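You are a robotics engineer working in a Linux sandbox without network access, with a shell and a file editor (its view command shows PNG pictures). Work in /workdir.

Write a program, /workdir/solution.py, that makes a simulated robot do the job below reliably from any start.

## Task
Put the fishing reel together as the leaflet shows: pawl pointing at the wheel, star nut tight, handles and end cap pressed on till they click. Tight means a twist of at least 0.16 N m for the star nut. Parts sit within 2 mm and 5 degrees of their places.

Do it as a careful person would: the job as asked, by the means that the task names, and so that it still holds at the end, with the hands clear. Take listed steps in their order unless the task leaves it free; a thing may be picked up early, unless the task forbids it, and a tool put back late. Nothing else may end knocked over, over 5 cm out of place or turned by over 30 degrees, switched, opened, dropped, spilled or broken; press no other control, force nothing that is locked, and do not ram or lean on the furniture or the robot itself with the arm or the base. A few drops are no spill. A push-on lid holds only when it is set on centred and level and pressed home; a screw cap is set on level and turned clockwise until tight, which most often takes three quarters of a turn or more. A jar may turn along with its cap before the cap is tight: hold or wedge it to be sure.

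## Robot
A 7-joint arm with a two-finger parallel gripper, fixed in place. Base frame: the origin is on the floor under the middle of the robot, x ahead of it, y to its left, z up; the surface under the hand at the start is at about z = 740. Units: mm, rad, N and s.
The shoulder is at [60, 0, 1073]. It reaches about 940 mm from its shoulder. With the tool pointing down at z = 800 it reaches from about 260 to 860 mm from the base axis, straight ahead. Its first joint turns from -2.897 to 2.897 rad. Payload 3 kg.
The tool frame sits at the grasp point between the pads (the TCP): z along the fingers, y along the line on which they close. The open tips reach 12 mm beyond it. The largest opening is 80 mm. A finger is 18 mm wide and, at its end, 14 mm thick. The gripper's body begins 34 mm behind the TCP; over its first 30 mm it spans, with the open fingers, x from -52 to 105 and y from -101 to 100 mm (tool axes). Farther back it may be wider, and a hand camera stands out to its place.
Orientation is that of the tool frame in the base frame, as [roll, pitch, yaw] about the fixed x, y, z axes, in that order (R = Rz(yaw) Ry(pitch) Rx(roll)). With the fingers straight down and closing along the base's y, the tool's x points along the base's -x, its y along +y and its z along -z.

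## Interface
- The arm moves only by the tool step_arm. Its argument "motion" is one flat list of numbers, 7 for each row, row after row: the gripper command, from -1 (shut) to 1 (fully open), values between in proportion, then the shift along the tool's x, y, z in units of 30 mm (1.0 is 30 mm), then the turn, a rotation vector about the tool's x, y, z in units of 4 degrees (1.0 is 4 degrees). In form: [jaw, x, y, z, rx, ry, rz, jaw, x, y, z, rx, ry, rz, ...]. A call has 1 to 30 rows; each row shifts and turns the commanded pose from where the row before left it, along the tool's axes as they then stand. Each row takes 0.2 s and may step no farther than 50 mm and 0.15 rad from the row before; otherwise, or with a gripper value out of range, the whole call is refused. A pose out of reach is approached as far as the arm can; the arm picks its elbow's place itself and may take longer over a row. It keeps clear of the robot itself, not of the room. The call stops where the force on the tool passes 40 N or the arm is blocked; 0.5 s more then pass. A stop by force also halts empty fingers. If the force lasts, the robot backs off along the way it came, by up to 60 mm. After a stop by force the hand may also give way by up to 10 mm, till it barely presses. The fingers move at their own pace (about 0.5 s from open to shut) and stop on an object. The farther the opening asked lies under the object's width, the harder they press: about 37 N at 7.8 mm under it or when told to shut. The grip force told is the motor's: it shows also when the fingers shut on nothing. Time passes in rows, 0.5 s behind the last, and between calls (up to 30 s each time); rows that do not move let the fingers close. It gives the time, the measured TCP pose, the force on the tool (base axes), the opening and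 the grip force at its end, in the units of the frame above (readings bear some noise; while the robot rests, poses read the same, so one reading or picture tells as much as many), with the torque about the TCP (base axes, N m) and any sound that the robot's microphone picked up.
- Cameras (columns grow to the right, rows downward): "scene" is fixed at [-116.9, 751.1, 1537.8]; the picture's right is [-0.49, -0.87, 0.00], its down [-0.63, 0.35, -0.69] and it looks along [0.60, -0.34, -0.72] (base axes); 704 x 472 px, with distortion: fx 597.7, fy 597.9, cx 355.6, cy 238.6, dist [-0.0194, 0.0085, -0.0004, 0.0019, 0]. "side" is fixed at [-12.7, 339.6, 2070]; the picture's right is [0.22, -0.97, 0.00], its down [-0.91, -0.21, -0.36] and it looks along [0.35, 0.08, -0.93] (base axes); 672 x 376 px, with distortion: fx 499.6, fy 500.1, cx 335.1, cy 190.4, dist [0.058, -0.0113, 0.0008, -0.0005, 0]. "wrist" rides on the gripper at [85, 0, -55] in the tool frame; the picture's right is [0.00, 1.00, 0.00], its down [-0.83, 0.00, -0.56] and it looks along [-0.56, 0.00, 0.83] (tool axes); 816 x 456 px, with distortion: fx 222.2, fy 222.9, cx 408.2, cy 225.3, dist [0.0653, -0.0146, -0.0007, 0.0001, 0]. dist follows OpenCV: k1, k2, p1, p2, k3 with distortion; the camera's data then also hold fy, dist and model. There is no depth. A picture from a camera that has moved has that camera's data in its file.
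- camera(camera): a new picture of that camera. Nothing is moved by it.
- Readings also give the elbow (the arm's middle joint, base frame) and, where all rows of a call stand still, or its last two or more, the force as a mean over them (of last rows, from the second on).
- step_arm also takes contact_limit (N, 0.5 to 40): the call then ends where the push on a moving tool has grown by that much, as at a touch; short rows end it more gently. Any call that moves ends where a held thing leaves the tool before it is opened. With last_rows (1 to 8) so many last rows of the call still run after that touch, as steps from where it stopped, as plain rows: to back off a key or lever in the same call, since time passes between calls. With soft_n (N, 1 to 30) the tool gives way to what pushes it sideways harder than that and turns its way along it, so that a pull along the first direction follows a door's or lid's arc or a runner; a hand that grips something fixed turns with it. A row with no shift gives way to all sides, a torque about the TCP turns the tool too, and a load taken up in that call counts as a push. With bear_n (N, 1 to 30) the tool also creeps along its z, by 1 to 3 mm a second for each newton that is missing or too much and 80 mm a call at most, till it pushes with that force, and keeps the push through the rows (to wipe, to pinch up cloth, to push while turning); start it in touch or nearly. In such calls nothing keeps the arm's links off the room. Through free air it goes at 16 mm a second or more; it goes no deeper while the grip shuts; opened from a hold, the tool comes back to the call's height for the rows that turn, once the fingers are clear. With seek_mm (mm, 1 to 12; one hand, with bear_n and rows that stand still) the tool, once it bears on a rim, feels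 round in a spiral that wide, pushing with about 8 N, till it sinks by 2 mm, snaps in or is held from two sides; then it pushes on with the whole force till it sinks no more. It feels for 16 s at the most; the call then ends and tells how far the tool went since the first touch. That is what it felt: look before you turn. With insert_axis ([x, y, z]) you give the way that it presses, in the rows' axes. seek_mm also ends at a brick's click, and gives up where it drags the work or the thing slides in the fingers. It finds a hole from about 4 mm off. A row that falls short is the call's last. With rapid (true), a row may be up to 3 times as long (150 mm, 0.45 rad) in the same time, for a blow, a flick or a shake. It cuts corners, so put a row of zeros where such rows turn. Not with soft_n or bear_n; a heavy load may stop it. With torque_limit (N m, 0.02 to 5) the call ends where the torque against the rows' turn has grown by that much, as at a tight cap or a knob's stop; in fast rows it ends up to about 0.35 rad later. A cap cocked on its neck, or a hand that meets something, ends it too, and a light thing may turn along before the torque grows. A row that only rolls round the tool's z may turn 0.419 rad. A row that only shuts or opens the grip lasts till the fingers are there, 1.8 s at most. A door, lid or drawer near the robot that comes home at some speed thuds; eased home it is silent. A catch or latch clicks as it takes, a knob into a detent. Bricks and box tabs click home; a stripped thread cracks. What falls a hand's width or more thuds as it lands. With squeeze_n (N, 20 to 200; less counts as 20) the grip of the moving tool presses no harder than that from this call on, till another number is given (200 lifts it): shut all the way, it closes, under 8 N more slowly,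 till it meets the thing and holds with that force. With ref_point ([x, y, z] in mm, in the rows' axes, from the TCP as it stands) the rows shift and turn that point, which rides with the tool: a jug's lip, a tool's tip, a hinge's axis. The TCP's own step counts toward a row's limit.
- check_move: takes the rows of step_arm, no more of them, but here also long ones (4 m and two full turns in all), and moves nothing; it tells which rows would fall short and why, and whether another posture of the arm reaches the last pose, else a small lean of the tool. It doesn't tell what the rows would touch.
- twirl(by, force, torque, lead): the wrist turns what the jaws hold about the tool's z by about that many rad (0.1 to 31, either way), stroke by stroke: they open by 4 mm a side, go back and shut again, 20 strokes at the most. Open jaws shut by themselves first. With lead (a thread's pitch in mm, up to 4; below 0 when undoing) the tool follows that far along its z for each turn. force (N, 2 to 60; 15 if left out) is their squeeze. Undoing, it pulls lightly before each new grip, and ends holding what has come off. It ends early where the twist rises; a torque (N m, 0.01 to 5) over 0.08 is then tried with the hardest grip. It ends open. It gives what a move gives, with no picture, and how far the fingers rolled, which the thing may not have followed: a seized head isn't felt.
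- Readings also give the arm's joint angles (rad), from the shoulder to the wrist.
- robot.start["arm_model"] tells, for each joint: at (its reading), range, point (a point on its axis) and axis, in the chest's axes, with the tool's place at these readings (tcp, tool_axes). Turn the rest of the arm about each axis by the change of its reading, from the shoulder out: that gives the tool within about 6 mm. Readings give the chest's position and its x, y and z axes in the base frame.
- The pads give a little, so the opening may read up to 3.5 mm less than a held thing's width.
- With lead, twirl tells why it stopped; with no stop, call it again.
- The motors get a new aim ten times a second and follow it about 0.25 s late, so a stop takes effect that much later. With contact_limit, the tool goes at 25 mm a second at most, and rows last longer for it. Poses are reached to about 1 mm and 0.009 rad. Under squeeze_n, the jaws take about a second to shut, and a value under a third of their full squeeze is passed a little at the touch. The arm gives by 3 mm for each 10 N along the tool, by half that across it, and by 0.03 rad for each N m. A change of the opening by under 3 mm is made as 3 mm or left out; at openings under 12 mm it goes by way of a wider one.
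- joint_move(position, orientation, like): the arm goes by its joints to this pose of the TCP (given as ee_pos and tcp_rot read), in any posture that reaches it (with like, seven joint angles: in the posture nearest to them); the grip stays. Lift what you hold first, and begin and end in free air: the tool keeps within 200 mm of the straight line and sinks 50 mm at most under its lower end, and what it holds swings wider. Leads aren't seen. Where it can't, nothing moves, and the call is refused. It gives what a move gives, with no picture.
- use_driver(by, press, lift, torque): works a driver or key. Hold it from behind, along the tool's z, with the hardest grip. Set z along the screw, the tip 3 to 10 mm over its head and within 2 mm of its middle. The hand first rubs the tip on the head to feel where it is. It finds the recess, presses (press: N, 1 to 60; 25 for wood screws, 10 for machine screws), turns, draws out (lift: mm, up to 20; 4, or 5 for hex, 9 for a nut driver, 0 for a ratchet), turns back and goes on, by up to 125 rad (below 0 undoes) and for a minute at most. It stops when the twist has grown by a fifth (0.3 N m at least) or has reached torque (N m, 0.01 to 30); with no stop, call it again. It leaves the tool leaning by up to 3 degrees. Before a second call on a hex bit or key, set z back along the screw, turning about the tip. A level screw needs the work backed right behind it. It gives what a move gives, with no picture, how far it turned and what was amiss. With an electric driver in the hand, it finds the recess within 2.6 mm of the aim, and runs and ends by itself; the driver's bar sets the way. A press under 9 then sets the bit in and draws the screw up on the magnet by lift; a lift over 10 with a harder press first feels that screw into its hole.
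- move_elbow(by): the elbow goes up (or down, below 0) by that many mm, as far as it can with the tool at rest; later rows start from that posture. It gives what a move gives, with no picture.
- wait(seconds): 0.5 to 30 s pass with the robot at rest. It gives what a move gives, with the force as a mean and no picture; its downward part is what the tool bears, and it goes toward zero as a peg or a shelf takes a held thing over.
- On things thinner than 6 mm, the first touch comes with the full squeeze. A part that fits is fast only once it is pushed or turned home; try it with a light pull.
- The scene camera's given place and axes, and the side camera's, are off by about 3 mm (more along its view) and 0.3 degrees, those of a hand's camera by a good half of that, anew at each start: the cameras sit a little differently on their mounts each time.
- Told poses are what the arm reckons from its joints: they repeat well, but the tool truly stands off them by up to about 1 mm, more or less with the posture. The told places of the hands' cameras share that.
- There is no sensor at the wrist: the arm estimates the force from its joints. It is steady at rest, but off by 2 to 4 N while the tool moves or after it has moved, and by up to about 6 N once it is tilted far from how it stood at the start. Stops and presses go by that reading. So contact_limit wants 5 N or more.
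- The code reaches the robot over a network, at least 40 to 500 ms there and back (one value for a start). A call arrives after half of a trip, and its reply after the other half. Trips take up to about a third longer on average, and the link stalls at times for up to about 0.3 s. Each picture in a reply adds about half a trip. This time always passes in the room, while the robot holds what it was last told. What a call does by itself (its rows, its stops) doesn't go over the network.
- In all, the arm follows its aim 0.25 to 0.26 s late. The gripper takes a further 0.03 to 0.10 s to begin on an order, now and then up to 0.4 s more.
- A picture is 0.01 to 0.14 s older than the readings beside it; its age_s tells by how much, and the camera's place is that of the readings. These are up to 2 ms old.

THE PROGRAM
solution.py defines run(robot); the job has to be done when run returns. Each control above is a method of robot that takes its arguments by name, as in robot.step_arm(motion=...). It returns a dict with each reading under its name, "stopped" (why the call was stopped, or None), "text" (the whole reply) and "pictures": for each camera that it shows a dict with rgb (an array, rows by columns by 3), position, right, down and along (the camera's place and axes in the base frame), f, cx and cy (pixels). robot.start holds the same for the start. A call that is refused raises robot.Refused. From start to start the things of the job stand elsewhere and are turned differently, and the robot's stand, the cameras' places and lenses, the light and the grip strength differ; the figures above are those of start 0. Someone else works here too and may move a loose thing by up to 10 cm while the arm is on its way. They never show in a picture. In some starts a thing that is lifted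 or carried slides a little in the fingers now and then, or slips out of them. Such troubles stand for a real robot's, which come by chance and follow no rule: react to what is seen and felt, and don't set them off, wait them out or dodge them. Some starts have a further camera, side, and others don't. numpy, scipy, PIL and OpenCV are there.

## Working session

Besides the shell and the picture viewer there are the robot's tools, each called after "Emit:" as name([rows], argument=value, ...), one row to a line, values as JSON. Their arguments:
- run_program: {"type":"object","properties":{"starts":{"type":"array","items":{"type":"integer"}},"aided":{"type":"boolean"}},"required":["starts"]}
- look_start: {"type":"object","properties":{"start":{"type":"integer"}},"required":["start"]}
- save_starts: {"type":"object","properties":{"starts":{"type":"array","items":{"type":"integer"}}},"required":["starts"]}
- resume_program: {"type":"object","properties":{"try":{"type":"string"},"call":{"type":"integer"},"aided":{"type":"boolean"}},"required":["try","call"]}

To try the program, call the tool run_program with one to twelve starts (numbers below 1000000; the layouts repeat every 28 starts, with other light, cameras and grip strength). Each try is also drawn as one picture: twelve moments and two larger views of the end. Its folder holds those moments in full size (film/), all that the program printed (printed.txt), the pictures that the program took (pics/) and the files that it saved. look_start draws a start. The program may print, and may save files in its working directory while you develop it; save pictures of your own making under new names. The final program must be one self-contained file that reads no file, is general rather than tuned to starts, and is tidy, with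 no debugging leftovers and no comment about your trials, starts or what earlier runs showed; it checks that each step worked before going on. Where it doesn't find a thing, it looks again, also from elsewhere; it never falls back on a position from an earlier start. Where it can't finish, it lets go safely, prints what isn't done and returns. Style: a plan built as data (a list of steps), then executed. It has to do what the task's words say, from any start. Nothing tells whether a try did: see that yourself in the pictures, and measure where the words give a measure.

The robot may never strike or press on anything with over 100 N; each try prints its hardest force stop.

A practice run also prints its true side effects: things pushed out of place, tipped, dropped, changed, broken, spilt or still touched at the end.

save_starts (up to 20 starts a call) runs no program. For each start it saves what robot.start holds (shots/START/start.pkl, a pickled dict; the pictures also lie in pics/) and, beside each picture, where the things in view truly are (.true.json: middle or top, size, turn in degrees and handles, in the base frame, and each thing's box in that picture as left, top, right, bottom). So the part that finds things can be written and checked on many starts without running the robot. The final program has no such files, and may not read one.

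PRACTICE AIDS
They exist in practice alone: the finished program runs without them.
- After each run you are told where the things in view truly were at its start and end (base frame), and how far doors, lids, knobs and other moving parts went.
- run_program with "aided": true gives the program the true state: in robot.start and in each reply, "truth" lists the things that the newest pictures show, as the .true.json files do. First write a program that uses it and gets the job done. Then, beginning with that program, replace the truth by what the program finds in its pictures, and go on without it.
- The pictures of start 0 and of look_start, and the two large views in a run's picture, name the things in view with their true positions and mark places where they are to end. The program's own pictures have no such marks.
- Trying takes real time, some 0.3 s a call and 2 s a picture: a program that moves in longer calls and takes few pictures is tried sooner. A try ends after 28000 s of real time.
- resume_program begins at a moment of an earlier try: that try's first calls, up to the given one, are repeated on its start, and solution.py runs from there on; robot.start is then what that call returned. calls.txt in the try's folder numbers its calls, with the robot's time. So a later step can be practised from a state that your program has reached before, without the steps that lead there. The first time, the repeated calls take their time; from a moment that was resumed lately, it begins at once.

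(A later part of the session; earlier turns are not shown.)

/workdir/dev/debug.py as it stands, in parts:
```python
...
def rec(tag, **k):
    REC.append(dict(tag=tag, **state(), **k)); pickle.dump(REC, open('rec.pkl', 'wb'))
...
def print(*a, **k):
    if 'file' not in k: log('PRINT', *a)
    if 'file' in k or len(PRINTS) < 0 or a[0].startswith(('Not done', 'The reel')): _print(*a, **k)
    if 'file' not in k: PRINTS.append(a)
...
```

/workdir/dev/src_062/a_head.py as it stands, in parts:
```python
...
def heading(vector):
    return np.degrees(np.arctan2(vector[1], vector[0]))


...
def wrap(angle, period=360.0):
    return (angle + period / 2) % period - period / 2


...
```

View /workdir/viz/a.png

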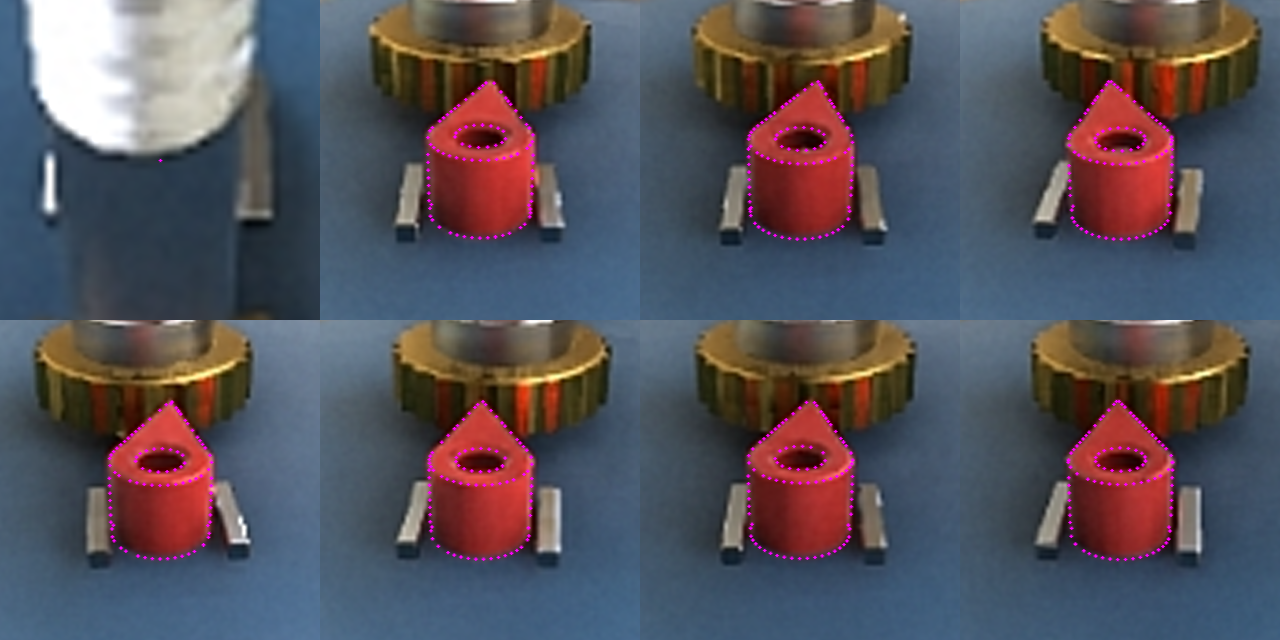

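```bash
cd /workdir && cat > dev/t74.py <<'EOF'
from lib import *
rows=[]
for d in sorted(sum((glob.glob(f'/workdir/runs/{n}_*') for n in ('049','050','051','052','053','054','061','063','075')),[])):
    try: R=pickle.load(open(d+'/rec.pkl','rb'))
    except Exception: continue
    seq=[]
    for r,n in zip(R,R[1:]):
        if r['tag']=='look' and r['step']==1 and r['load'] is None and 1 in r['mounted'] and 1 in n['mounted'] and 20<r['reading']['gripper_width']<30:
            T=Rotation.from_euler('xyz',r['reading']['tcp_rot']).as_matrix(); by=heading(r['base'][:3,0])
            seq.append((round(float(wrap(heading(r['mounted'][1][:3,0])-90))),round(float(wrap(heading(T[:3,1])-180-by))),round(float(wrap(heading(n['mounted'][1][:3,0])-90)),1)))
    rows.append((d[-12:],seq))
print('tries',len(rows),'first',np.round(np.std([s[0][2] for _,s in rows if s]),1), np.bincount([len(s) for _,s in rows]))
for d,s in rows:
    if len(s)>2: print(d,s[0][2],s[1:])
print([s[1] for d,s in rows if len(s)==2])
EOF
cd dev && OMP_NUM_THREADS=1 python3 t74.py
```

```text
tries 73 first 6.0 [ 1 48 14  4  4  1  0  0  0  0  1]
049_start144 11.5 [(12, 0, -4.4), (-4, 4, 1.0)]
049_start151 8.5 [(9, 0, -3.0), (-3, 3, 2.7), (3, 0, -0.4)]
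050_start160 -21.4 [(-21, 1, 4.2), (4, 0, -0.3)]
050_start166 21.2 [(21, -1, 9.8), (10, 0, -1.4)]
053_start168 3.0 [(3, 0, -6.5), (-7, 6, 8.5), (9, -2, -1.9)]
054_start181 2.8 [(3, 0, 0.5), (3, 0, 5.7), (6, 0, 1.1)]
054_start186 -1.4 [(0, 0, 8.5), (9, 0, 3.1), (3, -3, -4.3), (-4, 1, 1.4)]
054_start187 -14.8 [(-15, 0, -3.7), (-4, 4, 4.7), (5, -1, -2.4)]
061_start209 2.7 [(3, 0, -4.0), (-4, 4, 1.8)]
075_start231 -1.1 [(-2, 0, -4.3), (-4, 0, -7.3), (-7, 7, 12.2), (12, -5, -9.9), (-10, 5, 4.7), (5, 0, -4.1), (-4, 4, 5.9), (6, -2, -8.2), (-8, 0, 0.7)]
[(19, 0, 0.5), (0, 0, 1.4), (-13, 0, 1.6), (0, 0, -0.6), (3, 0, -0.1), (-3, 0, 0.3), (3, 0, 0.3), (0, -1, 0.9), (3, 0, -1.0), (-12, 0, 0.6), (-1, 0, -0.8), (-18, 0, 1.4), (-13, 0, 0.3), (-16, 0, -1.1)]
```

```bash
cd /workdir && ls src dev && wc -l src/*.py && cat dev/build.sh && cat dev/ed.py
```

```text
dev:
build.sh
capfeat.pkl
caplib.py
capset.pkl
debug.py
e1.py
e10.py
e11.py
e12.py
e2.py
e3.py
e4.py
e5.py
e6.py
e7.py
e8.py
e9.py
ed.py
exp.py
exp_lift.py
exp_press.py
fix.pkl
inject.py
layouts.pkl
lg.sh
lib.py
mini.py
off.py
pr.sh
resume.py
sheet.py
solution_055.py
solution_062.py
src_038
src_042b
src_045
src_049
src_052
src_053
src_054
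src_056
src_062
sum.sh
survey.py
t1.py
t10.py
t11.py
t12.py
t13.py
t14.py
t15.py
t16.py
t17.py
t18.py
t19.py
t2.py
t20.py
t21.py
t22.py
t23.py
t24.py
t25.py
t26.py
t27.py
t28.py
t29.py
t3.py
t30.py
t31.py
t32.py
t33.py
t34.py
t35.py
t36.py
t37.py
t38.py
t39.py
t4.py
t40.py
t41.py
t42.py
t43.py
t44.py
t45.py
t46.py
t47.py
t48.py
t5.py
t50.py
t51.py
t52.py
t53.py
t54.py
t55.py
t56.py
t57.py
t58.py
t59.py
t6.py
t60.py
t61.py
t62.py
t63.py
t64.py
t65.py
t66.py
t67.py
t68.py
t69.py
t7.py
t70.py
t71.py
t72.py
t73.py
t74.py
t8.py
t9.py
util.py
v038.py
x1.py
x2.py
x3.py
x4.py
xdrop.py

src:
a_head.py
b_models.py
c_vision.py
d_arm.py
e_bench.py
f_moves.py
g_job.py
   205 src/a_head.py
   230 src/b_models.py
   247 src/c_vision.py
   200 src/d_arm.py
   300 src/e_bench.py
   256 src/f_moves.py
   556 src/g_job.py
  1994 total
#!/bin/bash
cd /workdir; cat src/*.py "$@" > solution.py; python3 -m py_compile solution.py && wc -l solution.py
import re
B,C,D,E,F,G=['/workdir/src/'+x+'.py' for x in 'b_models c_vision d_arm e_bench f_moves g_job'.split()]
A='/workdir/src/a_head.py'
def sub(f,a,b,n=1):
    s=open(f).read(); assert s.count(a)>=1,(f,a); open(f,'w').write(s.replace(a,b) if n==0 else s.replace(a,b,n))
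def method(f,name,new):
    """replace a method (4-space indent) by new text"""
    s=open(f).read(); m=re.search(r'^    def '+name+r'\(.*?(?=^    (def|@|# ----) ?|^\S|\Z)',s,re.S|re.M); assert m,name
    tail=re.search(r'\n*\Z',m.group(0)).group(0)
    open(f,'w').write(s[:m.start()]+(new.strip('\n')+tail if new else '')+s[m.end():])
```

```bash
cd /workdir && cat src/g_job.py
```

```text
# ---------------------------------------------------------------- the job

@dataclass(eq=False)
class Step:
    """Set a part on a post and finish it. seat: the height of its foot over the table when it is home.
    lead_in: how far down the post it goes without a firm push. facing: its yaw on the base, where that matters."""
    part: Kind
    post: str
    seat: float
    finish: str
    lead_in: float
    facing: float = None

    def __str__(self):
        return f'{self.part.name} on the {self.post}'


PLAN = [
    Step(WHEEL, 'spindle', 40, 'slide', lead_in=35),
    Step(PAWL, 'pawl pin', 35.5, 'point', lead_in=6, facing=90),
    Step(BEARING, 'spindle', 50, 'push', lead_in=2.5),
    Step(SPOOL, 'spindle', 54, 'slide', lead_in=65, facing=90),
    Step(BEARING, 'spindle', 95, 'push', lead_in=2.5),
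    Step(WASHER, 'spindle', 103, 'slide', lead_in=30),
    Step(COLLAR, 'spindle', 107, 'slide', lead_in=26),
    Step(NUT, 'spindle', 116, 'tighten', lead_in=10),
    Step(HANDLE, 'right pin', 84, 'click', lead_in=10),
    Step(HANDLE, 'left pin', 84, 'click', lead_in=10),
    Step(CAP, 'spindle', 131, 'click', lead_in=2.5),
]

# Rounds of outlooks over the table: (radius, bearing from the reel's, the tool's yaw from that bearing, tilt).
BEHIND = [(740, 15, -75, -15), (740, -15, 75, -15)]
OUTLOOKS = [
    [(470, -24, 0, -15), (470, 0, 0, -15), (470, 24, 0, -15)],
    [(620, 22, -60, -15), (600, 0, 0, -25), (620, -22, 60, -15)],
    [(420, -45, 0, -30), (410, 0, 0, -30), (420, 45, 0, -30)],
    BEHIND,
]
OUTLOOK_HEIGHT = 290.0
# Where a hole is sought, one try after the other, along the line of sight: the camera is least sure of that.
NUDGES = (0.0, 3.5, -3.5, 0.0)
ATTEMPTS = 8
SEAT_DOUBT = 3.5    # how far above its seat a part that is home may be seen or felt
NUT_TORQUE, NUT_PITCH = 0.3, 1.5


class Job:
    def __init__(self, robot):
        self.arm, self.bench = Arm(robot), Bench()
        self.eye, self.planner = Eye(self.arm, self.bench), Planner(self.arm, self.bench)
        self.searches = 0

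    def needed(self, pose, purpose):
        if pose is None:
            raise Setback(f'no pose for {purpose} is in reach')
        return pose

    def unwind(self):
        """Restores the arm's posture high over the table, where the elbow stands right over the shoulder.
        A wrist that has turned over gets there only pointing outward."""
        arm = self.arm
        if arm.is_wound_up:
            aloft = lifted(self.outlook(heading(arm.place), 600, tilt=0), 80)
            outward = [[np.r_[aloft[:3], arm.pose[3] + wrap(aloft[3] - arm.pose[3]), tilt]] for tilt in (60, 75)]
            routes = self.planner.route(aloft), *outward
            route = next((route for route in routes if route and arm.can_follow(route)), None)
            if route:
                self.planner.drive(route)
                arm.unwind(aloft)

    # ---- finding things

    def outlook(self, bearing, radius, turn=0, yaw=0, tilt=-15):
        place = radius * towards_yaw(bearing + turn) + UP * (TABLE_TOP + OUTLOOK_HEIGHT)
        return np.r_[place, bearing + turn + yaw, tilt]

    def look_round(self, bearing, outlooks):
        """Pictures from those of the outlooks that are in reach.
        Till the table is known, the hand swings round high over it."""
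        arm, views = self.arm, []
        for outlook in outlooks:
            pose = self.outlook(bearing, *outlook)
            here, there = heading(arm.place), heading(pose)
            swing = [self.outlook(via, 470) for via in np.linspace(here, there, int(abs(there - here) / 50) + 2)[1:-1]]
            route = self.planner.route(pose) if self.bench.leaflet else [*swing, pose]
            if route and arm.can_follow(route):
                self.planner.drive(route)
                views.append(self.eye.look())
        return views or [self.eye.look()], 700 * towards_yaw(bearing)

    def calibrate(self):
        """Calibrates the camera on the open fingers, if need be against another background."""
        self.arm.grip(80)
        for turn in (-20, 40, -20):
            if self.eye.calibrate():
                return
            self.look_round(heading(self.arm.place) + turn, OUTLOOKS[0][1:2])
        raise Setback('the fingers are not seen')

    def find_base(self, bearing):
        for turn in (0, -35, 35, 70, -70):
            views, middle = self.look_round(bearing + turn, OUTLOOKS[0][1:2])
            base = Chart(views, middle, 700).find_base()
            if base:
                return base
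        raise Setback('the reel base is not seen')

    def survey(self):
        """Finds the base, the rack and the leaflet, and sights the parts."""
        self.calibrate()
        bearing = heading(self.find_base(heading(self.arm.place)).place)
        for outlooks in OUTLOOKS[:3]:
            views, middle = self.look_round(bearing, outlooks)
            if self.eye.find_fixtures(views, middle):
                return self.sight_all(views, middle)
        raise Setback('the base, the rack or the leaflet is not seen')

    def sight_all(self, views, middle):
        """Sights all the parts that are still missing, in these views and from behind.
        Some are likely to be on the rack."""
        bench = self.bench
        kinds = [kind for kind in PARTS if bench.missing(kind)]
        on_rack = [(LIKELY, kind, Thing(kind.shape, ridge))
                   for kind, ridge in zip((BEARING, WASHER, BEARING), bench.ridges()) if kind in kinds]
        self.sight(kinds, views + self.look_round(heading(bench.base.place), BEHIND)[0], middle, on_rack)

    def sight(self, kinds, views, middle, hints=()):
        """Notes where parts of these kinds seem to lie: first as many as are missing, then a spare sighting of each.
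        Every sighting is checked from close by before it is used."""
        bench, chart = self.bench, self.eye.chart(views, middle, 600)
        sightings = [(score, kind, thing) for kind in kinds for score, thing in chart.find(kind, 4)
                     if bench.is_free(kind, thing)]
        sightings = sorted([*sightings, *hints], key=lambda sighting: -sighting[0])
        for kind in kinds:
            bench.loose[kind] = []
        for spare, (score, kind, thing) in itertools.product((0, 1), sightings):
            taken = any(old.shape.gap(old.pose, kind.middle(thing)[None]) < 4
                        for other in kinds for old in bench.loose[other])
            if not taken and len(bench.loose[kind]) < bench.missing(kind) + spare * (score > SURE or len(kinds) == 1):
                bench.loose[kind].append(thing)

    def next_guess(self, kind):
        """Where to look for a part next.
        Without a sighting, the table is looked over again, each time from elsewhere."""
        bench = self.bench
        while not bench.loose[kind]:
            self.searches += 1
            if self.searches > 2 * len(OUTLOOKS):
                raise Setback(f'no {kind.name} is seen')
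            self.sight([kind], *self.look_round(heading(bench.base.place), OUTLOOKS[self.searches % len(OUTLOOKS)]))
            if kind in (BEARING, WASHER) and not bench.loose[kind]:
                bench.loose[kind].append(Thing(kind.shape, bench.ridges()[1]))
        return bench.loose[kind][0]

    # ---- taking and laying down

    def fetch(self, kind):
        """Ends with a part of this kind held so that it can be mounted.
        Where grasps keep failing, all parts are sought afresh."""
        arm, planner, measured, views = self.arm, self.planner, None, []
        if len(planner.failed) % 3 == 2:
            self.sight_all(*self.look_round(heading(self.bench.base.place), OUTLOOKS[0]))
        for _ in range(24):
            thing = self.next_guess(kind)
            arm.opening = kind.width + PLAY
            grasp = planner.grasp(kind, thing, True)
            mountable = grasp is not None
            grasp = grasp if mountable else planner.grasp(kind, thing, False)
            if thing is measured and grasp is None:
                self.free(kind, thing)
            elif thing is measured and (len(views) > 3 or np.abs(arm.pose - lifted(grasp, HOVER)).max() < 9):
                self.take(kind, thing, grasp)
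                if mountable:
                    return
                self.lay_down()
            else:
                views = views if thing is measured else []
                outlook = planner.viewing(kind.middle(thing)) if grasp is None else lifted(grasp, HOVER)
                measured = self.examine(kind, thing, outlook, views)
        raise Setback(f'no {kind.name} could be taken')

    def examine(self, kind, guess, outlook, views):
        """Replaces a guess by the part that is seen there from the outlook, if there is one.
        A part that has fallen or is propped up is judged by all the views of it; one that has fallen is also
        viewed from another side where the first view leaves doubt."""
        bench, score, thing = self.bench, 0.0, guess
        askew = kind in bench.fallen or 8 < lean_of(guess.pose) < 60
        while outlook is not None:
            self.planner.travel(outlook)
            views.append(self.eye.look())
            score, thing = self.eye.locate(kind, thing, views if askew else views[-1:])
            doubtful = LIKELY - 0.05 < score < CERTAIN or (score > LIKELY / 3 and kind.is_on_edge(thing))
            again = doubtful and kind in bench.fallen and len(views) == 1
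            outlook = self.planner.viewing(kind.middle(thing)) if again else None
        bench.loose[kind].remove(guess)
        if score < CREDIBLE:
            return None
        bench.note(kind, thing)
        return thing

    def free(self, kind, thing):
        """Tips or shifts a part that cannot be taken by its sides as it lies."""
        planner = self.planner
        tipping = kind.is_on_edge(thing) and planner.tipping(kind, thing)
        if tipping:
            return self.tip_over(kind, thing, *tipping)
        pinch = planner.pinch(kind, thing)
        self.arm.opening = 0.0
        dragging = (pinch is None or len(planner.failed) > 1) and planner.dragging(kind, thing)
        if dragging:
            return self.drag(kind, thing, *dragging)
        if pinch is None:
            self.bench.loose[kind].remove(thing)
            raise Setback(f'the {kind.name} is out of reach')
        self.take(kind, thing, pinch, planner.span(thing, pinch))
        return self.lay_down()

    def drag(self, kind, thing, pose, way):
        """Draws a hemmed-in part into the open, with the fingertips on its top."""
        arm = self.arm
        self.planner.travel(lifted(pose, 8))
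        arm.settle(lifted(pose, 6))
        arm.shift(-9 * UP, stride=1, contact_limit=LIGHT_TOUCH)
        arm.draw(way)
        arm.shift(UP * 30)
        self.bench.loose[kind][0] = Thing(kind.shape, frame(way) @ thing.pose)

    def tip_over(self, kind, thing, grasp, brink):
        """Lets a part that stands on its side tip flat off the rack's edge."""
        self.take(kind, thing, grasp, kind.height)
        self.set_down(brink, kind.height + 2 * PLAY)

    def take(self, kind, thing, grasp, span=None):
        """Closes the fingers on a part and lifts it. For a thin one they first feel their way right down.
        span: its width between the pads, if it is not taken by its sides."""
        arm, width = self.arm, span or kind.width
        least = min(kind.width, kind.height) if span else width
        arm.opening = width + PLAY
        self.planner.travel(lifted(grasp, HOVER))
        self.planner.failed.append(grasp)
        arm.creep(grasp[2] + 22 - arm.place[2])
        if not arm.shift(grasp[:3] - arm.place, stride=5, contact_limit=10) and arm.place[2] > grasp[2] + 2.5:
            raise Setback(f'the fingers landed on something beside the {kind.name}')
        arm.settle(grasp, within=0.8)
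        if grasp[2] > apply(thing.pose, UP * kind.hold)[2] + 1.5 and not span:
            arm.shift(-5 * UP, stride=1, contact_limit=LIGHT_TOUCH)
        if not arm.shut() or not least - 5 < arm.width < width + 3:
            arm.grip(width + PLAY)
            raise Setback(f'the fingers did not close on the {kind.name}')
        pose = np.linalg.inv(arm.tool) @ thing.pose
        if not span:
            squared = Rotation.align_vectors([pose[:3, 2] * [1, 0, 1]], [pose[:3, 2]])[0].as_matrix()
            pose[:3, :3], pose[1, 3] = squared @ pose[:3, :3], 0
        arm.load = Thing(kind.shape, pose)
        self.bench.taken(kind, thing)
        arm.creep(20)
        self.planner.failed.clear()

    def lay_down(self):
        arm = self.arm
        pose = self.needed(self.planner.parking(), f'laying the {arm.kind.name} down')
        self.set_down(pose, max(arm.kind.width, arm.width) + PLAY)

    def set_down(self, pose, opening):
        self.planner.travel(lifted(pose, 22))
        self.arm.settle(lifted(pose, 22), within=0.6)
        self.let_go(26, opening)

    def let_go(self, depth, opening):
        """Lowers the held part till it touches, by that depth at most, and leaves it there."""
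        arm = self.arm
        arm.shift(-depth * UP, stride=2, contact_limit=LIGHT_TOUCH)
        self.bench.note(arm.kind, arm.held)
        arm.grip(opening)
        arm.shift(UP * 30)

    def check_beneath(self, step):
        """Before the step's part covers them, goes over the parts that a falling thing may have turned."""
        bench = self.bench
        if step.part in bench.fallen and np.linalg.norm(self.next_guess(step.part).place - bench.base.place) < 170:
            self.fetch(step.part)
            self.lay_down()
        for earlier in PLAN[:PLAN.index(step)]:
            if bench.fallen and earlier.facing is not None:
                self.perform(earlier, stray=(earlier.part, bench.post(earlier)))

    def make_room(self, step):
        """Shifts the parts that the step's part would shut in once it is mounted."""
        bench = self.bench
        seated = Thing(step.part.shape, frame(bench.seat(step), bench.base.yaw + step.facing))
        for kind in dict.fromkeys(later.part for later in PLAN[PLAN.index(step) + 1:]):
            for thing in [thing for thing in bench.loose[kind] if np.linalg.norm(thing.place - bench.base.place) < 200]:
                bench.mount(step, seated)
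                shut_in = all(self.planner.grasp(kind, thing, for_mounting) is None for for_mounting in (True, False))
                bench.unmount(step)
                if shut_in:
                    bench.loose[kind].sort(key=lambda other: other is not thing)
                    self.fetch(kind)
                    self.lay_down()

    # ---- mounting

    def line_up(self, step):
        """Holds the part upright over its post and measures both; gives the tool's yaw for setting it on."""
        arm, bench, planner = self.arm, self.bench, self.planner
        for _ in range(3):
            yaw = self.needed(planner.mounting(step), f'setting the {step}')[3]
            planner.travel(planner.holding_at(bench.post(step) + 22 * UP, yaw))
            view = self.eye.look()
            if not self.eye.measure_load(view) or lean_of(arm.held.pose) > 25:
                break
            self.eye.refit_base(view)
            if lean_of(arm.held.pose) < 5:
                return yaw
        raise Setback('the part has swung round between the fingers')

    def set_on(self, step):
        """Lowers the held part onto its post and lets it go: once it is round the post, or will not lift off it."""
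        arm, bench, planner = self.arm, self.bench, self.planner
        for nudge in NUDGES:
            if step.post in HANDLE_PINS:
                self.measure_spool()
            yaw = self.line_up(step)
            arm.settle(planner.holding_at(bench.post(step) + nudge * towards_yaw(yaw) + 5 * UP, yaw))
            self.thread(step, planner.lowest(step, planner.holding_at(bench.seat(step) - 2 * UP, yaw))[2])
            if arm.snapped or self.is_threaded(step) or not self.lift_off(step):
                bench.mount(step, arm.held)
                arm.grip(step.part.width + PLAY)
                arm.shift(UP * 35)
                return
        raise Setback('the part does not go on')

    def thread(self, step, lowest):
        """Lets the held part down gently, to that height of the tool at most. Where it lands, the hole is felt for.
        A part that the post stops cannot be above it, whatever was measured."""
        arm = self.arm
        arm.snapped = False
        if arm.shift(-11 * UP, stride=1, contact_limit=LIGHT_TOUCH):
            arm.shift((lowest - arm.place[2]) * UP, stride=2.5, contact_limit=LIGHT_TOUCH)
        arm.load.pose[:3, 3] += np.clip(self.sunk(step), -2.5, 0) * UP @ arm.tool[:3, :3]
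        caught = self.sunk(step) < step.lead_in and arm.seek()
        if (caught or self.sunk(step) > 1.8) and self.sunk(step) < 6:
            arm.shift(-10 * UP, stride=1, contact_limit=2.5 * LIGHT_TOUCH)

    def is_threaded(self, step):
        """Whether the held part has gone down round its post, and not beside it."""
        if self.sunk(step) < min(step.lead_in, 10):
            return False
        seen = self.eye.measure_load(self.eye.look())
        held = self.arm.held
        return seen and lean_of(held.pose) < 14 and np.linalg.norm((held.place - self.bench.post(step))[:2]) < 6

    def lift_off(self, step):
        """Raises the held part over its post again; tells whether it came."""
        return self.arm.shift(UP * (self.sunk(step) + 15), stride=3, contact_limit=FIRM_PUSH - 7)

    def sunk(self, step):
        """How far down its post the held part is."""
        return self.bench.post(step)[2] - self.arm.held.place[2]

    def inspect(self, step):
        """How far the step's part is above its seat."""
        thing = self.eye.inspect(step, self.eye.look()) or self.look_at_post(step)
        if thing is None:
            raise Setback('the part is not on its post')
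        return thing.place[2] - self.bench.seat(step)[2]

    def look_at(self, spot):
        if not self.arm.load:
            self.arm.opening = 60.0
        self.planner.travel(self.needed(self.planner.viewing(spot + UP), 'looking at the reel'))
        return self.eye.look()

    def look_at_post(self, step):
        if step.post in HANDLE_PINS:
            self.measure_spool()
        return self.eye.inspect(step, self.look_at(self.bench.post(step)))

    def measure_spool(self):
        """How far the spool is turned from its place.
        It is looked at from one side after the other, till two measurements agree."""
        bench = self.bench
        for _ in range(4):
            before = bench.turn_of(bench.spool_step, 180)
            view = self.look_at(apply(bench.base.pose, SPINDLE_TOP))
            self.eye.refit_base(view)
            if self.eye.refit_spool(view) and abs(bench.turn_of(bench.spool_step, 180) - before) < 1.5:
                break
        return bench.turn_of(bench.spool_step, 180)

    def press(self, step, height, beyond=3.0):
        """Pushes the part's top down to a height with the fingertips, and on till it snaps or bears a firm push,
        but no farther than so much beyond. Gives how far above that height they stopped."""
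        arm, bench = self.arm, self.bench
        pose = self.needed(self.planner.pressing(step, height), f'pressing the {step}')
        above = lifted(pose, max(bench.post(step)[2], bench.on_reel(step).place[2] + step.part.height) + 7 - height)
        self.planner.travel(above)
        arm.settle(above, within=0.6)
        rest = arm.force
        arm.shift(pose[:3] - arm.place, stride=3, contact_limit=FIRM_PUSH - 7)
        for _ in range(80):
            push, enough = arm.force - rest, FIRM_PUSH if arm.place[2] > pose[2] + 0.5 else FIRM_PUSH - 6
            if arm.snapped or push[2] > enough or arm.place[2] < pose[2] - beyond or not arm.push_on(push):
                break
        short = arm.place[2] - pose[2]
        arm.shift((above[2] - arm.place[2] + 30) * UP)
        return short

    def slide(self, step):
        """Sees that the part has slid home by itself, and pushes it there if it has not."""
        if self.inspect(step) > SEAT_DOUBT:
            self.push(step)

    def push(self, step):
        """Pushes the part down to its seat and feels that it is there."""
        home = self.bench.seat(step)[2] + step.part.height
        under_palm = self.bench.post(step)[2] - PALM_ROOM - 12
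        above_seat = self.inspect(step)
        self.arm.opening = ASTRIDE if step.post == 'spindle' else 0.0
        if step.post == 'spindle' and home < under_palm < home + above_seat - 15:
            self.press(step, under_palm, beyond=-13)
        short = self.press(step, home)
        if short > SEAT_DOUBT or (short < -2 and self.inspect(step) > SEAT_DOUBT):
            raise Setback('the part does not go down to its seat')

    def point(self, step):
        """Turns the part on its pin till it faces the right way. What one turn falls short by is added to the next."""
        arm, bench, lost = self.arm, self.bench, 0.0
        self.slide(step)
        for good_enough in (2.5, 2.5, 2.5, 3, 3.5, 4, 4):
            facing, miss = bench.base.yaw + step.facing, -bench.turn_of(step, 360)
            if abs(miss) < good_enough:
                return
            yaw = arm.yaws_at(bench.seat(step), [facing - np.clip(miss, -20, 20)])[0]
            grasp = np.r_[bench.seat(step) + UP * step.part.hold, yaw, step.part.tilts[1]]
            arm.opening = step.part.width + 2 * PLAY
            self.planner.travel(lifted(grasp, 25))
            arm.settle(grasp)
            arm.shut()
            arm.follow([arm.pose + [0, 0, 0, np.clip(miss + lost, -35, 35), 0]])
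            arm.grip(step.part.width + PLAY)
            arm.shift(UP * 35)
            self.inspect(step)
            if abs(miss) < 15:
                lost = np.clip(lost - bench.turn_of(step, 360), -8, 8)
        raise Setback('the part does not point the right way')

    def tighten(self, step):
        """Turns the nut down its thread till it bears the twist."""
        arm, bench = self.arm, self.bench
        self.inspect(step)
        nut = bench.on_reel(step)
        yaw = bench.base.yaw + wrap(nut.yaw - bench.base.yaw, step.part.period)
        grasp = np.r_[bench.post(step)[:2], nut.place[2] + step.part.hold, yaw, 0]
        arm.opening = step.part.width + PLAY
        self.planner.travel(lifted(grasp, 25))
        arm.settle(grasp)
        tight = any('rose to the torque' in arm.twirl(by=4 * np.pi, force=15, torque=NUT_TORQUE, lead=NUT_PITCH)
                    for _ in range(5))
        arm.shift(UP * 40)
        if not tight or self.inspect(step) > SEAT_DOUBT:
            raise Setback('the nut is not tight')

    def click(self, step):
        """Presses the part on till it is heard to click, and feels and sees that it is there."""
        self.inspect(step)
        self.arm.opening = 0.0
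        short = self.press(step, self.bench.seat(step)[2] + step.part.height)
        self.inspect(step)
        if short > SEAT_DOUBT or not self.arm.snapped:
            raise Setback('the part has not clicked home')
        self.bench.seated(step)
        self.crank()

    def crank(self):
        """Turns the spool back by its newest handle, where it has crept round; finely once both handles are on."""
        arm, bench = self.arm, self.bench
        *earlier, step = (step for step in bench.home if step.post in HANDLE_PINS)
        for good_enough in (1.5, 1.5, 2, 2.5):
            turn = self.measure_spool()
            if abs(turn) < (good_enough if earlier else 2.5):
                return
            arm.opening = step.part.width + PLAY
            spot = bench.seat(step) + UP * step.part.hold
            options = [(0, np.r_[spot, yaw, 0]) for yaw in arm.yaws_at(spot, range(0, 360, 15))]
            grasp = self.needed(self.planner.roomiest(options, arm.opening, bench.cloud(step), spot[2] - 12),
                                'turning the spool')
            self.planner.travel(lifted(grasp, 30))
            arm.settle(grasp)
            arm.shut()
            arm.follow([np.r_[apply(frame(bench.base.place, back), arm.place - bench.base.place), grasp[3:]]
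                        for back in np.linspace(0, -turn, int(abs(turn) / 4) + 2)[1:]], stride=2)
            arm.grip(step.part.width + PLAY)
            arm.shift(UP * 45)
        raise Setback('the spool does not stay turned as the leaflet shows')

    # ---- carrying the plan out

    def perform(self, step, stray=None):
        """Carries out one step. stray: a part that has left the hand, and the place near which it must be."""
        arm, bench = self.arm, self.bench
        arm.snapped = False
        for _ in range(ATTEMPTS):
            self.searches = 0
            try:
                self.unwind()
                if arm.load:
                    self.lay_down()
                if not (stray and self.look_at_post(step)):
                    if stray:
                        bench.dropped(*stray)
                    stray = None
                    if step.part is SPOOL:
                        self.make_room(step)
                        self.check_beneath(step)
                    self.fetch(step.part)
                    self.unwind()
                    self.set_on(step)
                    stray = step.part, bench.post(step)
                getattr(self, step.finish)(step)
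                return bench.seated(step)
            except Setback as setback:
                print(f'{step}: {setback}')
                if isinstance(setback, Slip):
                    stray = setback.kind, setback.place
        raise Setback(f'gave up after {ATTEMPTS} attempts')

    def withdraw(self):
        """Lays down what is still held, on a free spot or else right where it is, and takes the hand away."""
        arm = self.arm
        for attempt in range(ATTEMPTS):
            try:
                if arm.load and attempt < ATTEMPTS // 2:
                    self.lay_down()
                elif arm.load:
                    self.let_go(arm.held.heights[0] - TABLE_TOP + 4, arm.kind.width + PLAY)
                if self.bench.base:
                    self.planner.travel(self.outlook(heading(self.bench.base.place), 470))
                return
            except Setback as setback:
                print(f'withdrawing: {setback}')


def run(robot):
    job, steps = Job(robot), list(PLAN)
    try:
        job.survey()
        while steps:
            job.perform(steps[0])
            steps.pop(0)
    except Exception as trouble:
        print(f'Stopped: {trouble!r}')
    job.withdraw()
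    print('Not done: ' + ', '.join(map(str, steps)) if steps else 'The reel is put together.')
```

```bash
cd /workdir && cat src/e_bench.py
```

```text
# ---------------------------------------------------------------- the bench

class Bench:
    """What is known to be on the table. The poses of the mounted parts are in the base's axes."""

    def __init__(self):
        self.base = self.rack = self.leaflet = self.table_outline = None
        self.loose = {kind: [] for kind in PARTS}
        self.mounted, self.home, self.fallen = {}, [], set()

    def on_reel(self, step):
        return Thing(step.part.shape, self.base.pose @ self.mounted[step])

    def mount(self, step, thing):
        self.mounted[step] = np.linalg.inv(self.base.pose) @ thing.pose

    def unmount(self, step):
        self.mounted.pop(step, None)
        self.home = [other for other in self.home if other is not step]

    def seated(self, step):
        """Notes that the step's part is home."""
        yaw = self.on_reel(step).yaw
        if step.facing is not None:
            yaw -= step.part.period * round(self.turn_of(step, 360) / step.part.period)
        self.mount(step, Thing(step.part.shape, frame(self.seat(step), yaw)))
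        self.home += [step] * (step not in self.home)
        if not self.missing(step.part):
            self.loose[step.part] = []

    def turn_of(self, step, period):
        """How far the step's part is turned from the way that it is to face."""
        return wrap(self.on_reel(step).yaw - self.base.yaw - step.facing, period)

    @property
    def spool_step(self):
        return next((step for step in self.home if step.part is SPOOL), None)

    def fixed(self, but=None):
        return [self.base, self.rack, self.leaflet, *(self.on_reel(step) for step in self.mounted if step is not but)]

    def things(self, but=None):
        loose = [thing for things in self.loose.values() for thing in things if thing is not but]
        return self.fixed(but) + loose

    def cloud(self, but=None):
        return np.concatenate([apply(thing.pose, thing.shape.skin) for thing in self.things(but)])

    def note(self, kind, thing):
        """A loose part has been measured: it takes the place of all that was sighted there, but for what it lies on."""
        for other, things in self.loose.items():
            things[:] = [old for old in things if old.heights[1] < thing.heights[0] + 2 or (
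                np.linalg.norm(other.middle(old) - kind.middle(thing)) > 16
                and old.shape.gap(old.pose, kind.middle(thing)[None]) > 0)]
        self.loose[kind].insert(0, thing)

    def missing(self, kind):
        return sum(step.part is kind and step not in self.mounted for step in PLAN)

    def dropped(self, kind, place):
        """A part has fallen from a place: it is sought under there first, and may have landed on its side."""
        self.fallen.add(kind)
        ground = ground_height(place[None, :2], self.fixed())[0]
        self.loose[kind].insert(0, Thing(kind.shape, frame((*place[:2], ground))))

    def is_on_base(self, kind, thing):
        return self.base.shape.gap(self.base.pose, level(kind.middle(thing)[None, :2], TABLE_TOP + 14)) < 0

    def is_free(self, kind, thing):
        """Whether a sighting can be of a loose part: on the reel only after a fall, and not where one is mounted."""
        return (kind in self.fallen or not self.is_on_base(kind, thing)) and all(
            np.linalg.norm((kind.middle(thing) - self.on_reel(step).place)[:2]) > 16 for step in self.mounted)

    def taken(self, kind, thing):
        """A part is in the hand, so that its other sightings on the reel were false."""
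        self.loose[kind] = [other for other in self.loose[kind]
                            if other is not thing and not self.is_on_base(kind, other)]

    def post(self, step):
        """The top of the spindle or pin that the step's part goes on."""
        if step.post in HANDLE_PINS:
            return apply(self.on_reel(self.spool_step).pose, HANDLE_PINS[step.post])
        return apply(self.base.pose, SPINDLE_TOP if step.post == 'spindle' else PAWL_PIN)

    def seat(self, step):
        """Where the foot of the step's part belongs."""
        return np.r_[self.post(step)[:2], TABLE_TOP + step.seat]

    def ridges(self):
        return [self.rack.pose @ frame((0, y, RIDGE_TOP)) for y in RIDGES]

    def supports(self, kind):
        """What a part may rest on: the fixed things, or after a fall also the spool and the other parts,
        if they are where they seem."""
        others = [thing for other, things in self.loose.items() if other is not kind for thing in things]
        spool = [thing for thing in others if thing.shape is SPOOL.shape][:1]
        return [self.fixed() + spool, self.fixed() + others] if kind in self.fallen else [self.fixed()]

    def rests(self, kind, spot):
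        """The ways in which a part near a spot may rest, as (height of the ground, poses that look alike)."""
        spots = spot[:2] + np.r_[circle(5, 6), circle(11, 12), circle(17, 18)]
        heights = np.unique(np.round([ground_height(spots, things) for things in self.supports(kind)], 1))
        heights = heights[np.diff(heights, append=np.inf) > 0.6][:6]
        propped = list(itertools.product(heights[:-1], kind.leanings())) if kind.width > 2 * kind.height else []
        return [(height, poses) for height in heights for poses in kind.stances(15, kind in self.fallen)] + propped

    def bears(self, kind, thing):
        """Whether a part in this pose neither cuts into what is under it nor would fall."""
        foot = np.concatenate([circle(share * kind.width / 2, int(40 * share)) for share in (0.4, 0.7, 0.95)])
        points = apply(thing.pose, np.r_[kind.shape.skin, level(foot, 0)])

        def rests_on(things):
            gaps = points[:, 2] - ground_height(points[:, :2], things)
            feet = (points[gaps < 2.5, :2] - kind.middle(thing)[:2]).astype(np.float32)
            return (np.percentile(gaps, 8) > -2.5 and len(feet) > 0
                    and cv2.pointPolygonTest(cv2.convexHull(feet), (0, 0), True) > -5)
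        return any(map(rests_on, self.supports(kind)))

    def clearance(self, pose, opening, cloud, load=None, floor=-np.inf):
        """The gap between the hand, with its load, and the table's things; the fingers may come down to floor."""
        tool, hand = tool_frame(pose), hand_shape(round(opening))
        gap = min(BODY.gap(tool, cloud), hand.gap(tool, cloud[cloud[:, 2] > floor]),
                  apply(tool, BODY.skin)[:, 2].min() - TABLE_TOP)
        if floor < TABLE_TOP:
            gap = min(gap, apply(tool, hand.skin)[:, 2].min() - TABLE_TOP)
        if load:
            gap = min(gap, load.shape.gap(tool @ load.pose, cloud),
                      apply(tool @ load.pose, load.shape.skin)[:, 2].min() - TABLE_TOP)
        return gap

    def hides(self, pose, spot):
        """Whether a spot is out of the camera's sight from this pose of the tool."""
        eye = apply(tool_frame(pose), CAMERA)
        return any(thing.shape.entry(thing.pose, eye, spot[None])[0] < 1 for thing in self.fixed())

    def room(self, spots, but=None):
        """How far each spot is from the table's edge and from its things, the high ones counting as nearer."""
        cloud = self.cloud(but)
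        nearer = np.minimum(cloud[:, 2] - TABLE_TOP, 50)
        return np.array([min(np.min(np.linalg.norm(cloud[:, :2] - spot[:2], axis=1) - nearer),
                             cv2.pointPolygonTest(self.table_outline, tuple(spot[:2]), True)) for spot in spots])

    def free_spots(self, near):
        """Spots on the table with room for the hand all round, the nearest first."""
        spots = lattice(-700, 700, -700, 700, 25).reshape(-1, 2)
        spots = spots[np.abs(np.linalg.norm(spots, axis=1) - 520) < 130]
        cost = np.linalg.norm(spots - near[:2], axis=1) - 10 * np.minimum(self.room(spots), 70)
        return level(spots[np.argsort(cost)], TABLE_TOP)


# ---------------------------------------------------------------- seeing

class Eye:
    """Finds and measures things with the hand's camera."""

    def __init__(self, arm, bench):
        self.arm, self.bench = arm, bench
        self.shift, self.table_tone, self.base_fits = np.zeros(3), np.zeros(3), 0

    def look(self):
        hand = Thing(hand_shape(round(self.arm.width)), self.arm.tool)
        return View(self.arm.picture(), [hand], self.shift, self.table_tone)

    def in_hand(self):
        return [self.arm.held] if self.arm.load else []

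    def calibrate(self):
        """Finds where the camera truly sits from the open fingers in its picture; tells whether they were seen."""
        view, tool = View(self.arm.picture()), self.arm.tool
        shifts = np.array(list(itertools.product(np.arange(-5.6, 5.7, 0.7), repeat=3)))
        pads, support = fit(search(pad_shape(self.arm.width), [tool], shifts, [view]), [view], (5, 5, 5, 0, 0, 0))
        self.shift, self.table_tone = view.axes @ (tool[:3, 3] - pads.place), view.find_table_tone()
        return support >= 0.5

    def find_fixtures(self, views, middle):
        """Finds the base, the rack and the leaflet behind them; tells whether all were seen."""
        bench, chart = self.bench, Chart(views, middle, 600)
        base, racks = chart.find_base(), [rack for score, rack in chart.find(RACK, 1) if score > CREDIBLE]
        if not (base and racks) or np.linalg.norm(racks[0].place - base.place) < 115:
            return False
        facing = [[frame(yaw=base.yaw + turn) for turn in range(-30, 31, 5)]]
        for _, leaflet in chart.find(LEAFLET, 4, facing):
            if 100 < apply(np.linalg.inv(base.pose), leaflet.place)[0] < 330:
                sideways = np.outer(np.arange(-80, 81, 1.5), leaflet.pose[:3, 1])
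                leaflet = search(LEAFLET.shape, [leaflet.pose], sideways, views)
                bench.leaflet = fit(leaflet, views, (3, 3, 0, 0, 0, 1))[0]
                bench.base, bench.rack, bench.table_outline = base, racks[0], chart.table_outline
                return True
        return False

    def chart(self, views, middle, extent):
        base, rack, leaflet, *mounted = self.bench.fixed()
        return Chart(views, middle, extent, [base, rack, *mounted], [leaflet])

    def refit(self, thing, view, screens):
        """A thing that stands level, measured anew; None where it is not seen."""
        shifts = level(lattice(-3, 3, -3, 3, 0.75).reshape(-1, 2), 0)
        thing = search(thing.shape, [thing.pose], shifts, [view], screens)
        thing, support = fit(thing, [view], (1.5, 1.5, 0, 0, 0, 1.5), screens)
        return thing if support > 0.3 else None

    def refit_base(self, view):
        """Measures the base anew. One view tells little of the distance, so that is averaged over all."""
        bench, ahead = self.bench, towards_yaw(self.arm.pose[3])
        base = self.refit(bench.base, view, [*bench.fixed()[1:], *self.in_hand()])
        if base:
            self.base_fits += 1
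            farther = (base.place - bench.base.place) @ ahead
            bench.base = Thing(base.shape, frame(-ahead * farther * (1 - 1 / self.base_fits)) @ base.pose)

    def refit_spool(self, view):
        """Measures the spool's turn by its pins and handles, the next of which may be on or not.
        Tells whether it was seen."""
        bench, spool = self.bench, self.bench.on_reel(self.bench.spool_step)
        handles = [step for step in bench.home if step.post in HANDLE_PINS]
        screens = [*self.in_hand(),
                   *(bench.on_reel(step) for step in bench.home if step not in (*handles, bench.spool_step))]
        turned = [spool.pose @ frame(yaw=turn) for turn in range(-60, 61)]
        shifts = np.outer(np.arange(-2, 2.1, 1), towards_yaw(self.arm.pose[3]))
        marks = [search(marks_shape(covered), turned, shifts, [view], screens)
                 for covered in range(len(handles), min(len(handles) + (not self.arm.load), 2) + 1)]
        found, support = max((fit(thing, [view], (0.5, 0.5, 0, 0, 0, 2), screens) for thing in marks),
                             key=lambda fitted: fitted[1])
        if support > LIKELY:
            bench.mount(bench.spool_step, Thing(spool.shape, frame(spool.place, found.yaw)))
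            for step in handles:
                bench.seated(step)
        return support > LIKELY

    def measure(self, kind, spot, views):
        """The part that rests near a spot, as (score, thing). The last view is the newest."""
        screens, best = self.bench.fixed(), (0.0, None)
        views = [view for view in views[:-1]
                 if np.linalg.norm(spot - view.eye) < 220 and view.sees(spot[None], screens)] + views[-1:]
        wide, narrow = (level(lattice(-reach, reach, -reach, reach, 1).reshape(-1, 2), 0) for reach in (12, 1))
        for height, poses in self.bench.rests(kind, spot):
            thing = search(kind.shape, [frame((*spot[:2], height)) @ pose for pose in poses], wide, views, screens)
            middle, lean = kind.middle(thing), lean_of(thing.pose)
            turns = range(-9, 10, 3) if 5 < lean < 175 else kind.yaws(3)
            turned = [frame(middle, turn) @ frame(-middle) @ thing.pose for turn in turns]
            thing = search(kind.shape, turned, narrow, views, screens)
            rocking = 2.5 if 5 < lean < 60 else 0.1
            fits = [fit(thing, [view], (2, 2, 0.03, rocking, rocking, 5), screens) for view in views]
            score = np.mean([support * colour_match(fitted, view, screens) * breadth(fitted, view, screens)
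                             for (fitted, support), view in zip(fits, views)])
            thing = fits[-1][0]
            sight, afloat = thing.place - views[-1].eye, thing.heights[0] - height
            thing.pose[:3, 3] -= sight * afloat / sight[2]
            if score > best[0] and self.bench.bears(kind, thing):
                best = score, thing
        return best

    def locate(self, kind, guess, views):
        """The likeliest part of this kind at the guess or else not far from it, as (score, thing)."""
        bench, spot = self.bench, kind.middle(guess)
        if np.linalg.norm(spot - bench.rack.place) < 120:
            bench.rack = self.refit(bench.rack, views[-1], bench.things(bench.rack)[2:]) or bench.rack
        found = [self.measure(kind, spot, views)]
        if found[0][0] < SURE:
            others = [other for _, other in self.chart(views[-1:], spot, 150).find(kind, 2)
                      if bench.is_free(kind, other)]
            found += [self.measure(kind, kind.middle(other), views) for other in others]
        return max(found, key=lambda sighting: sighting[0])

    def measure_load(self, view):
        """Measures how the held part lies between the fingers: much as it was, unless it has plainly slid or swung.
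        Tells whether it was seen."""
        tool, held, kind, screens = self.arm.tool, self.arm.held, self.arm.kind, self.bench.fixed()
        axes = np.c_[unit(tool[:3, 0] * [1, 1, 0]), tool[:3, 1], UP]
        shifts = lattice(-1.5, 1.5, -3, 3, 0.5).reshape(-1, 2) @ axes.T[1:]
        thing = search(kind.shape, [held.pose], shifts, [view], screens)
        held = Thing(kind.shape, frame((thing.place - held.place) * [1, 1, 0]) @ held.pose)
        thing, support = fit(thing, [view], (0.3, 0.3, 2, 0, 1, 2), screens, axes)
        middle = frame(kind.middle(held), self.arm.pose[3])
        swung = [middle @ frame(pitch=pitch) @ np.linalg.inv(middle) @ held.pose for pitch in range(-40, 41, 4)]
        slid = search(kind.shape, swung, lattice(-6, 6, -9, 4.5, 0.75).reshape(-1, 2) @ axes.T[::2], [view], screens)
        slid, slid_support = fit(slid, [view], (1, 0.3, 1, 0, 3, 2), screens, axes)
        if (slid_support > support + 0.2
                and colour_match(slid, view, screens) > 0.8 * colour_match(thing, view, screens)):
            thing, support = slid, slid_support
        if support > 0.25:
            self.arm.load = Thing(kind.shape, np.linalg.inv(tool) @ thing.pose)
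        return support > 0.25

    def inspect(self, step, view):
        """The step's part as it sits on its post; None if it is not there."""
        bench, kind = self.bench, step.part
        self.refit_base(view)
        bench.unmount(step)
        seat, screens = bench.seat(step), bench.fixed()
        heights = np.arange(0, bench.post(step)[2] - seat[2] + 3, 6)
        shifts = lattice(-2, 2, -3, 3, 0.5).reshape(-1, 2) @ [view.axes[0], UP]
        poses = [frame(seat + UP * height, yaw) for height in heights for yaw in kind.yaws(3)]
        thing = search(kind.shape, poses, shifts, [view], screens)
        thing, support = fit(thing, [view], (0.2, 0.2, 2, 1, 1, 5), screens)
        if support * colour_match(thing, view, screens) < LIKELY:
            return None
        bench.mount(step, thing)
        return thing
```

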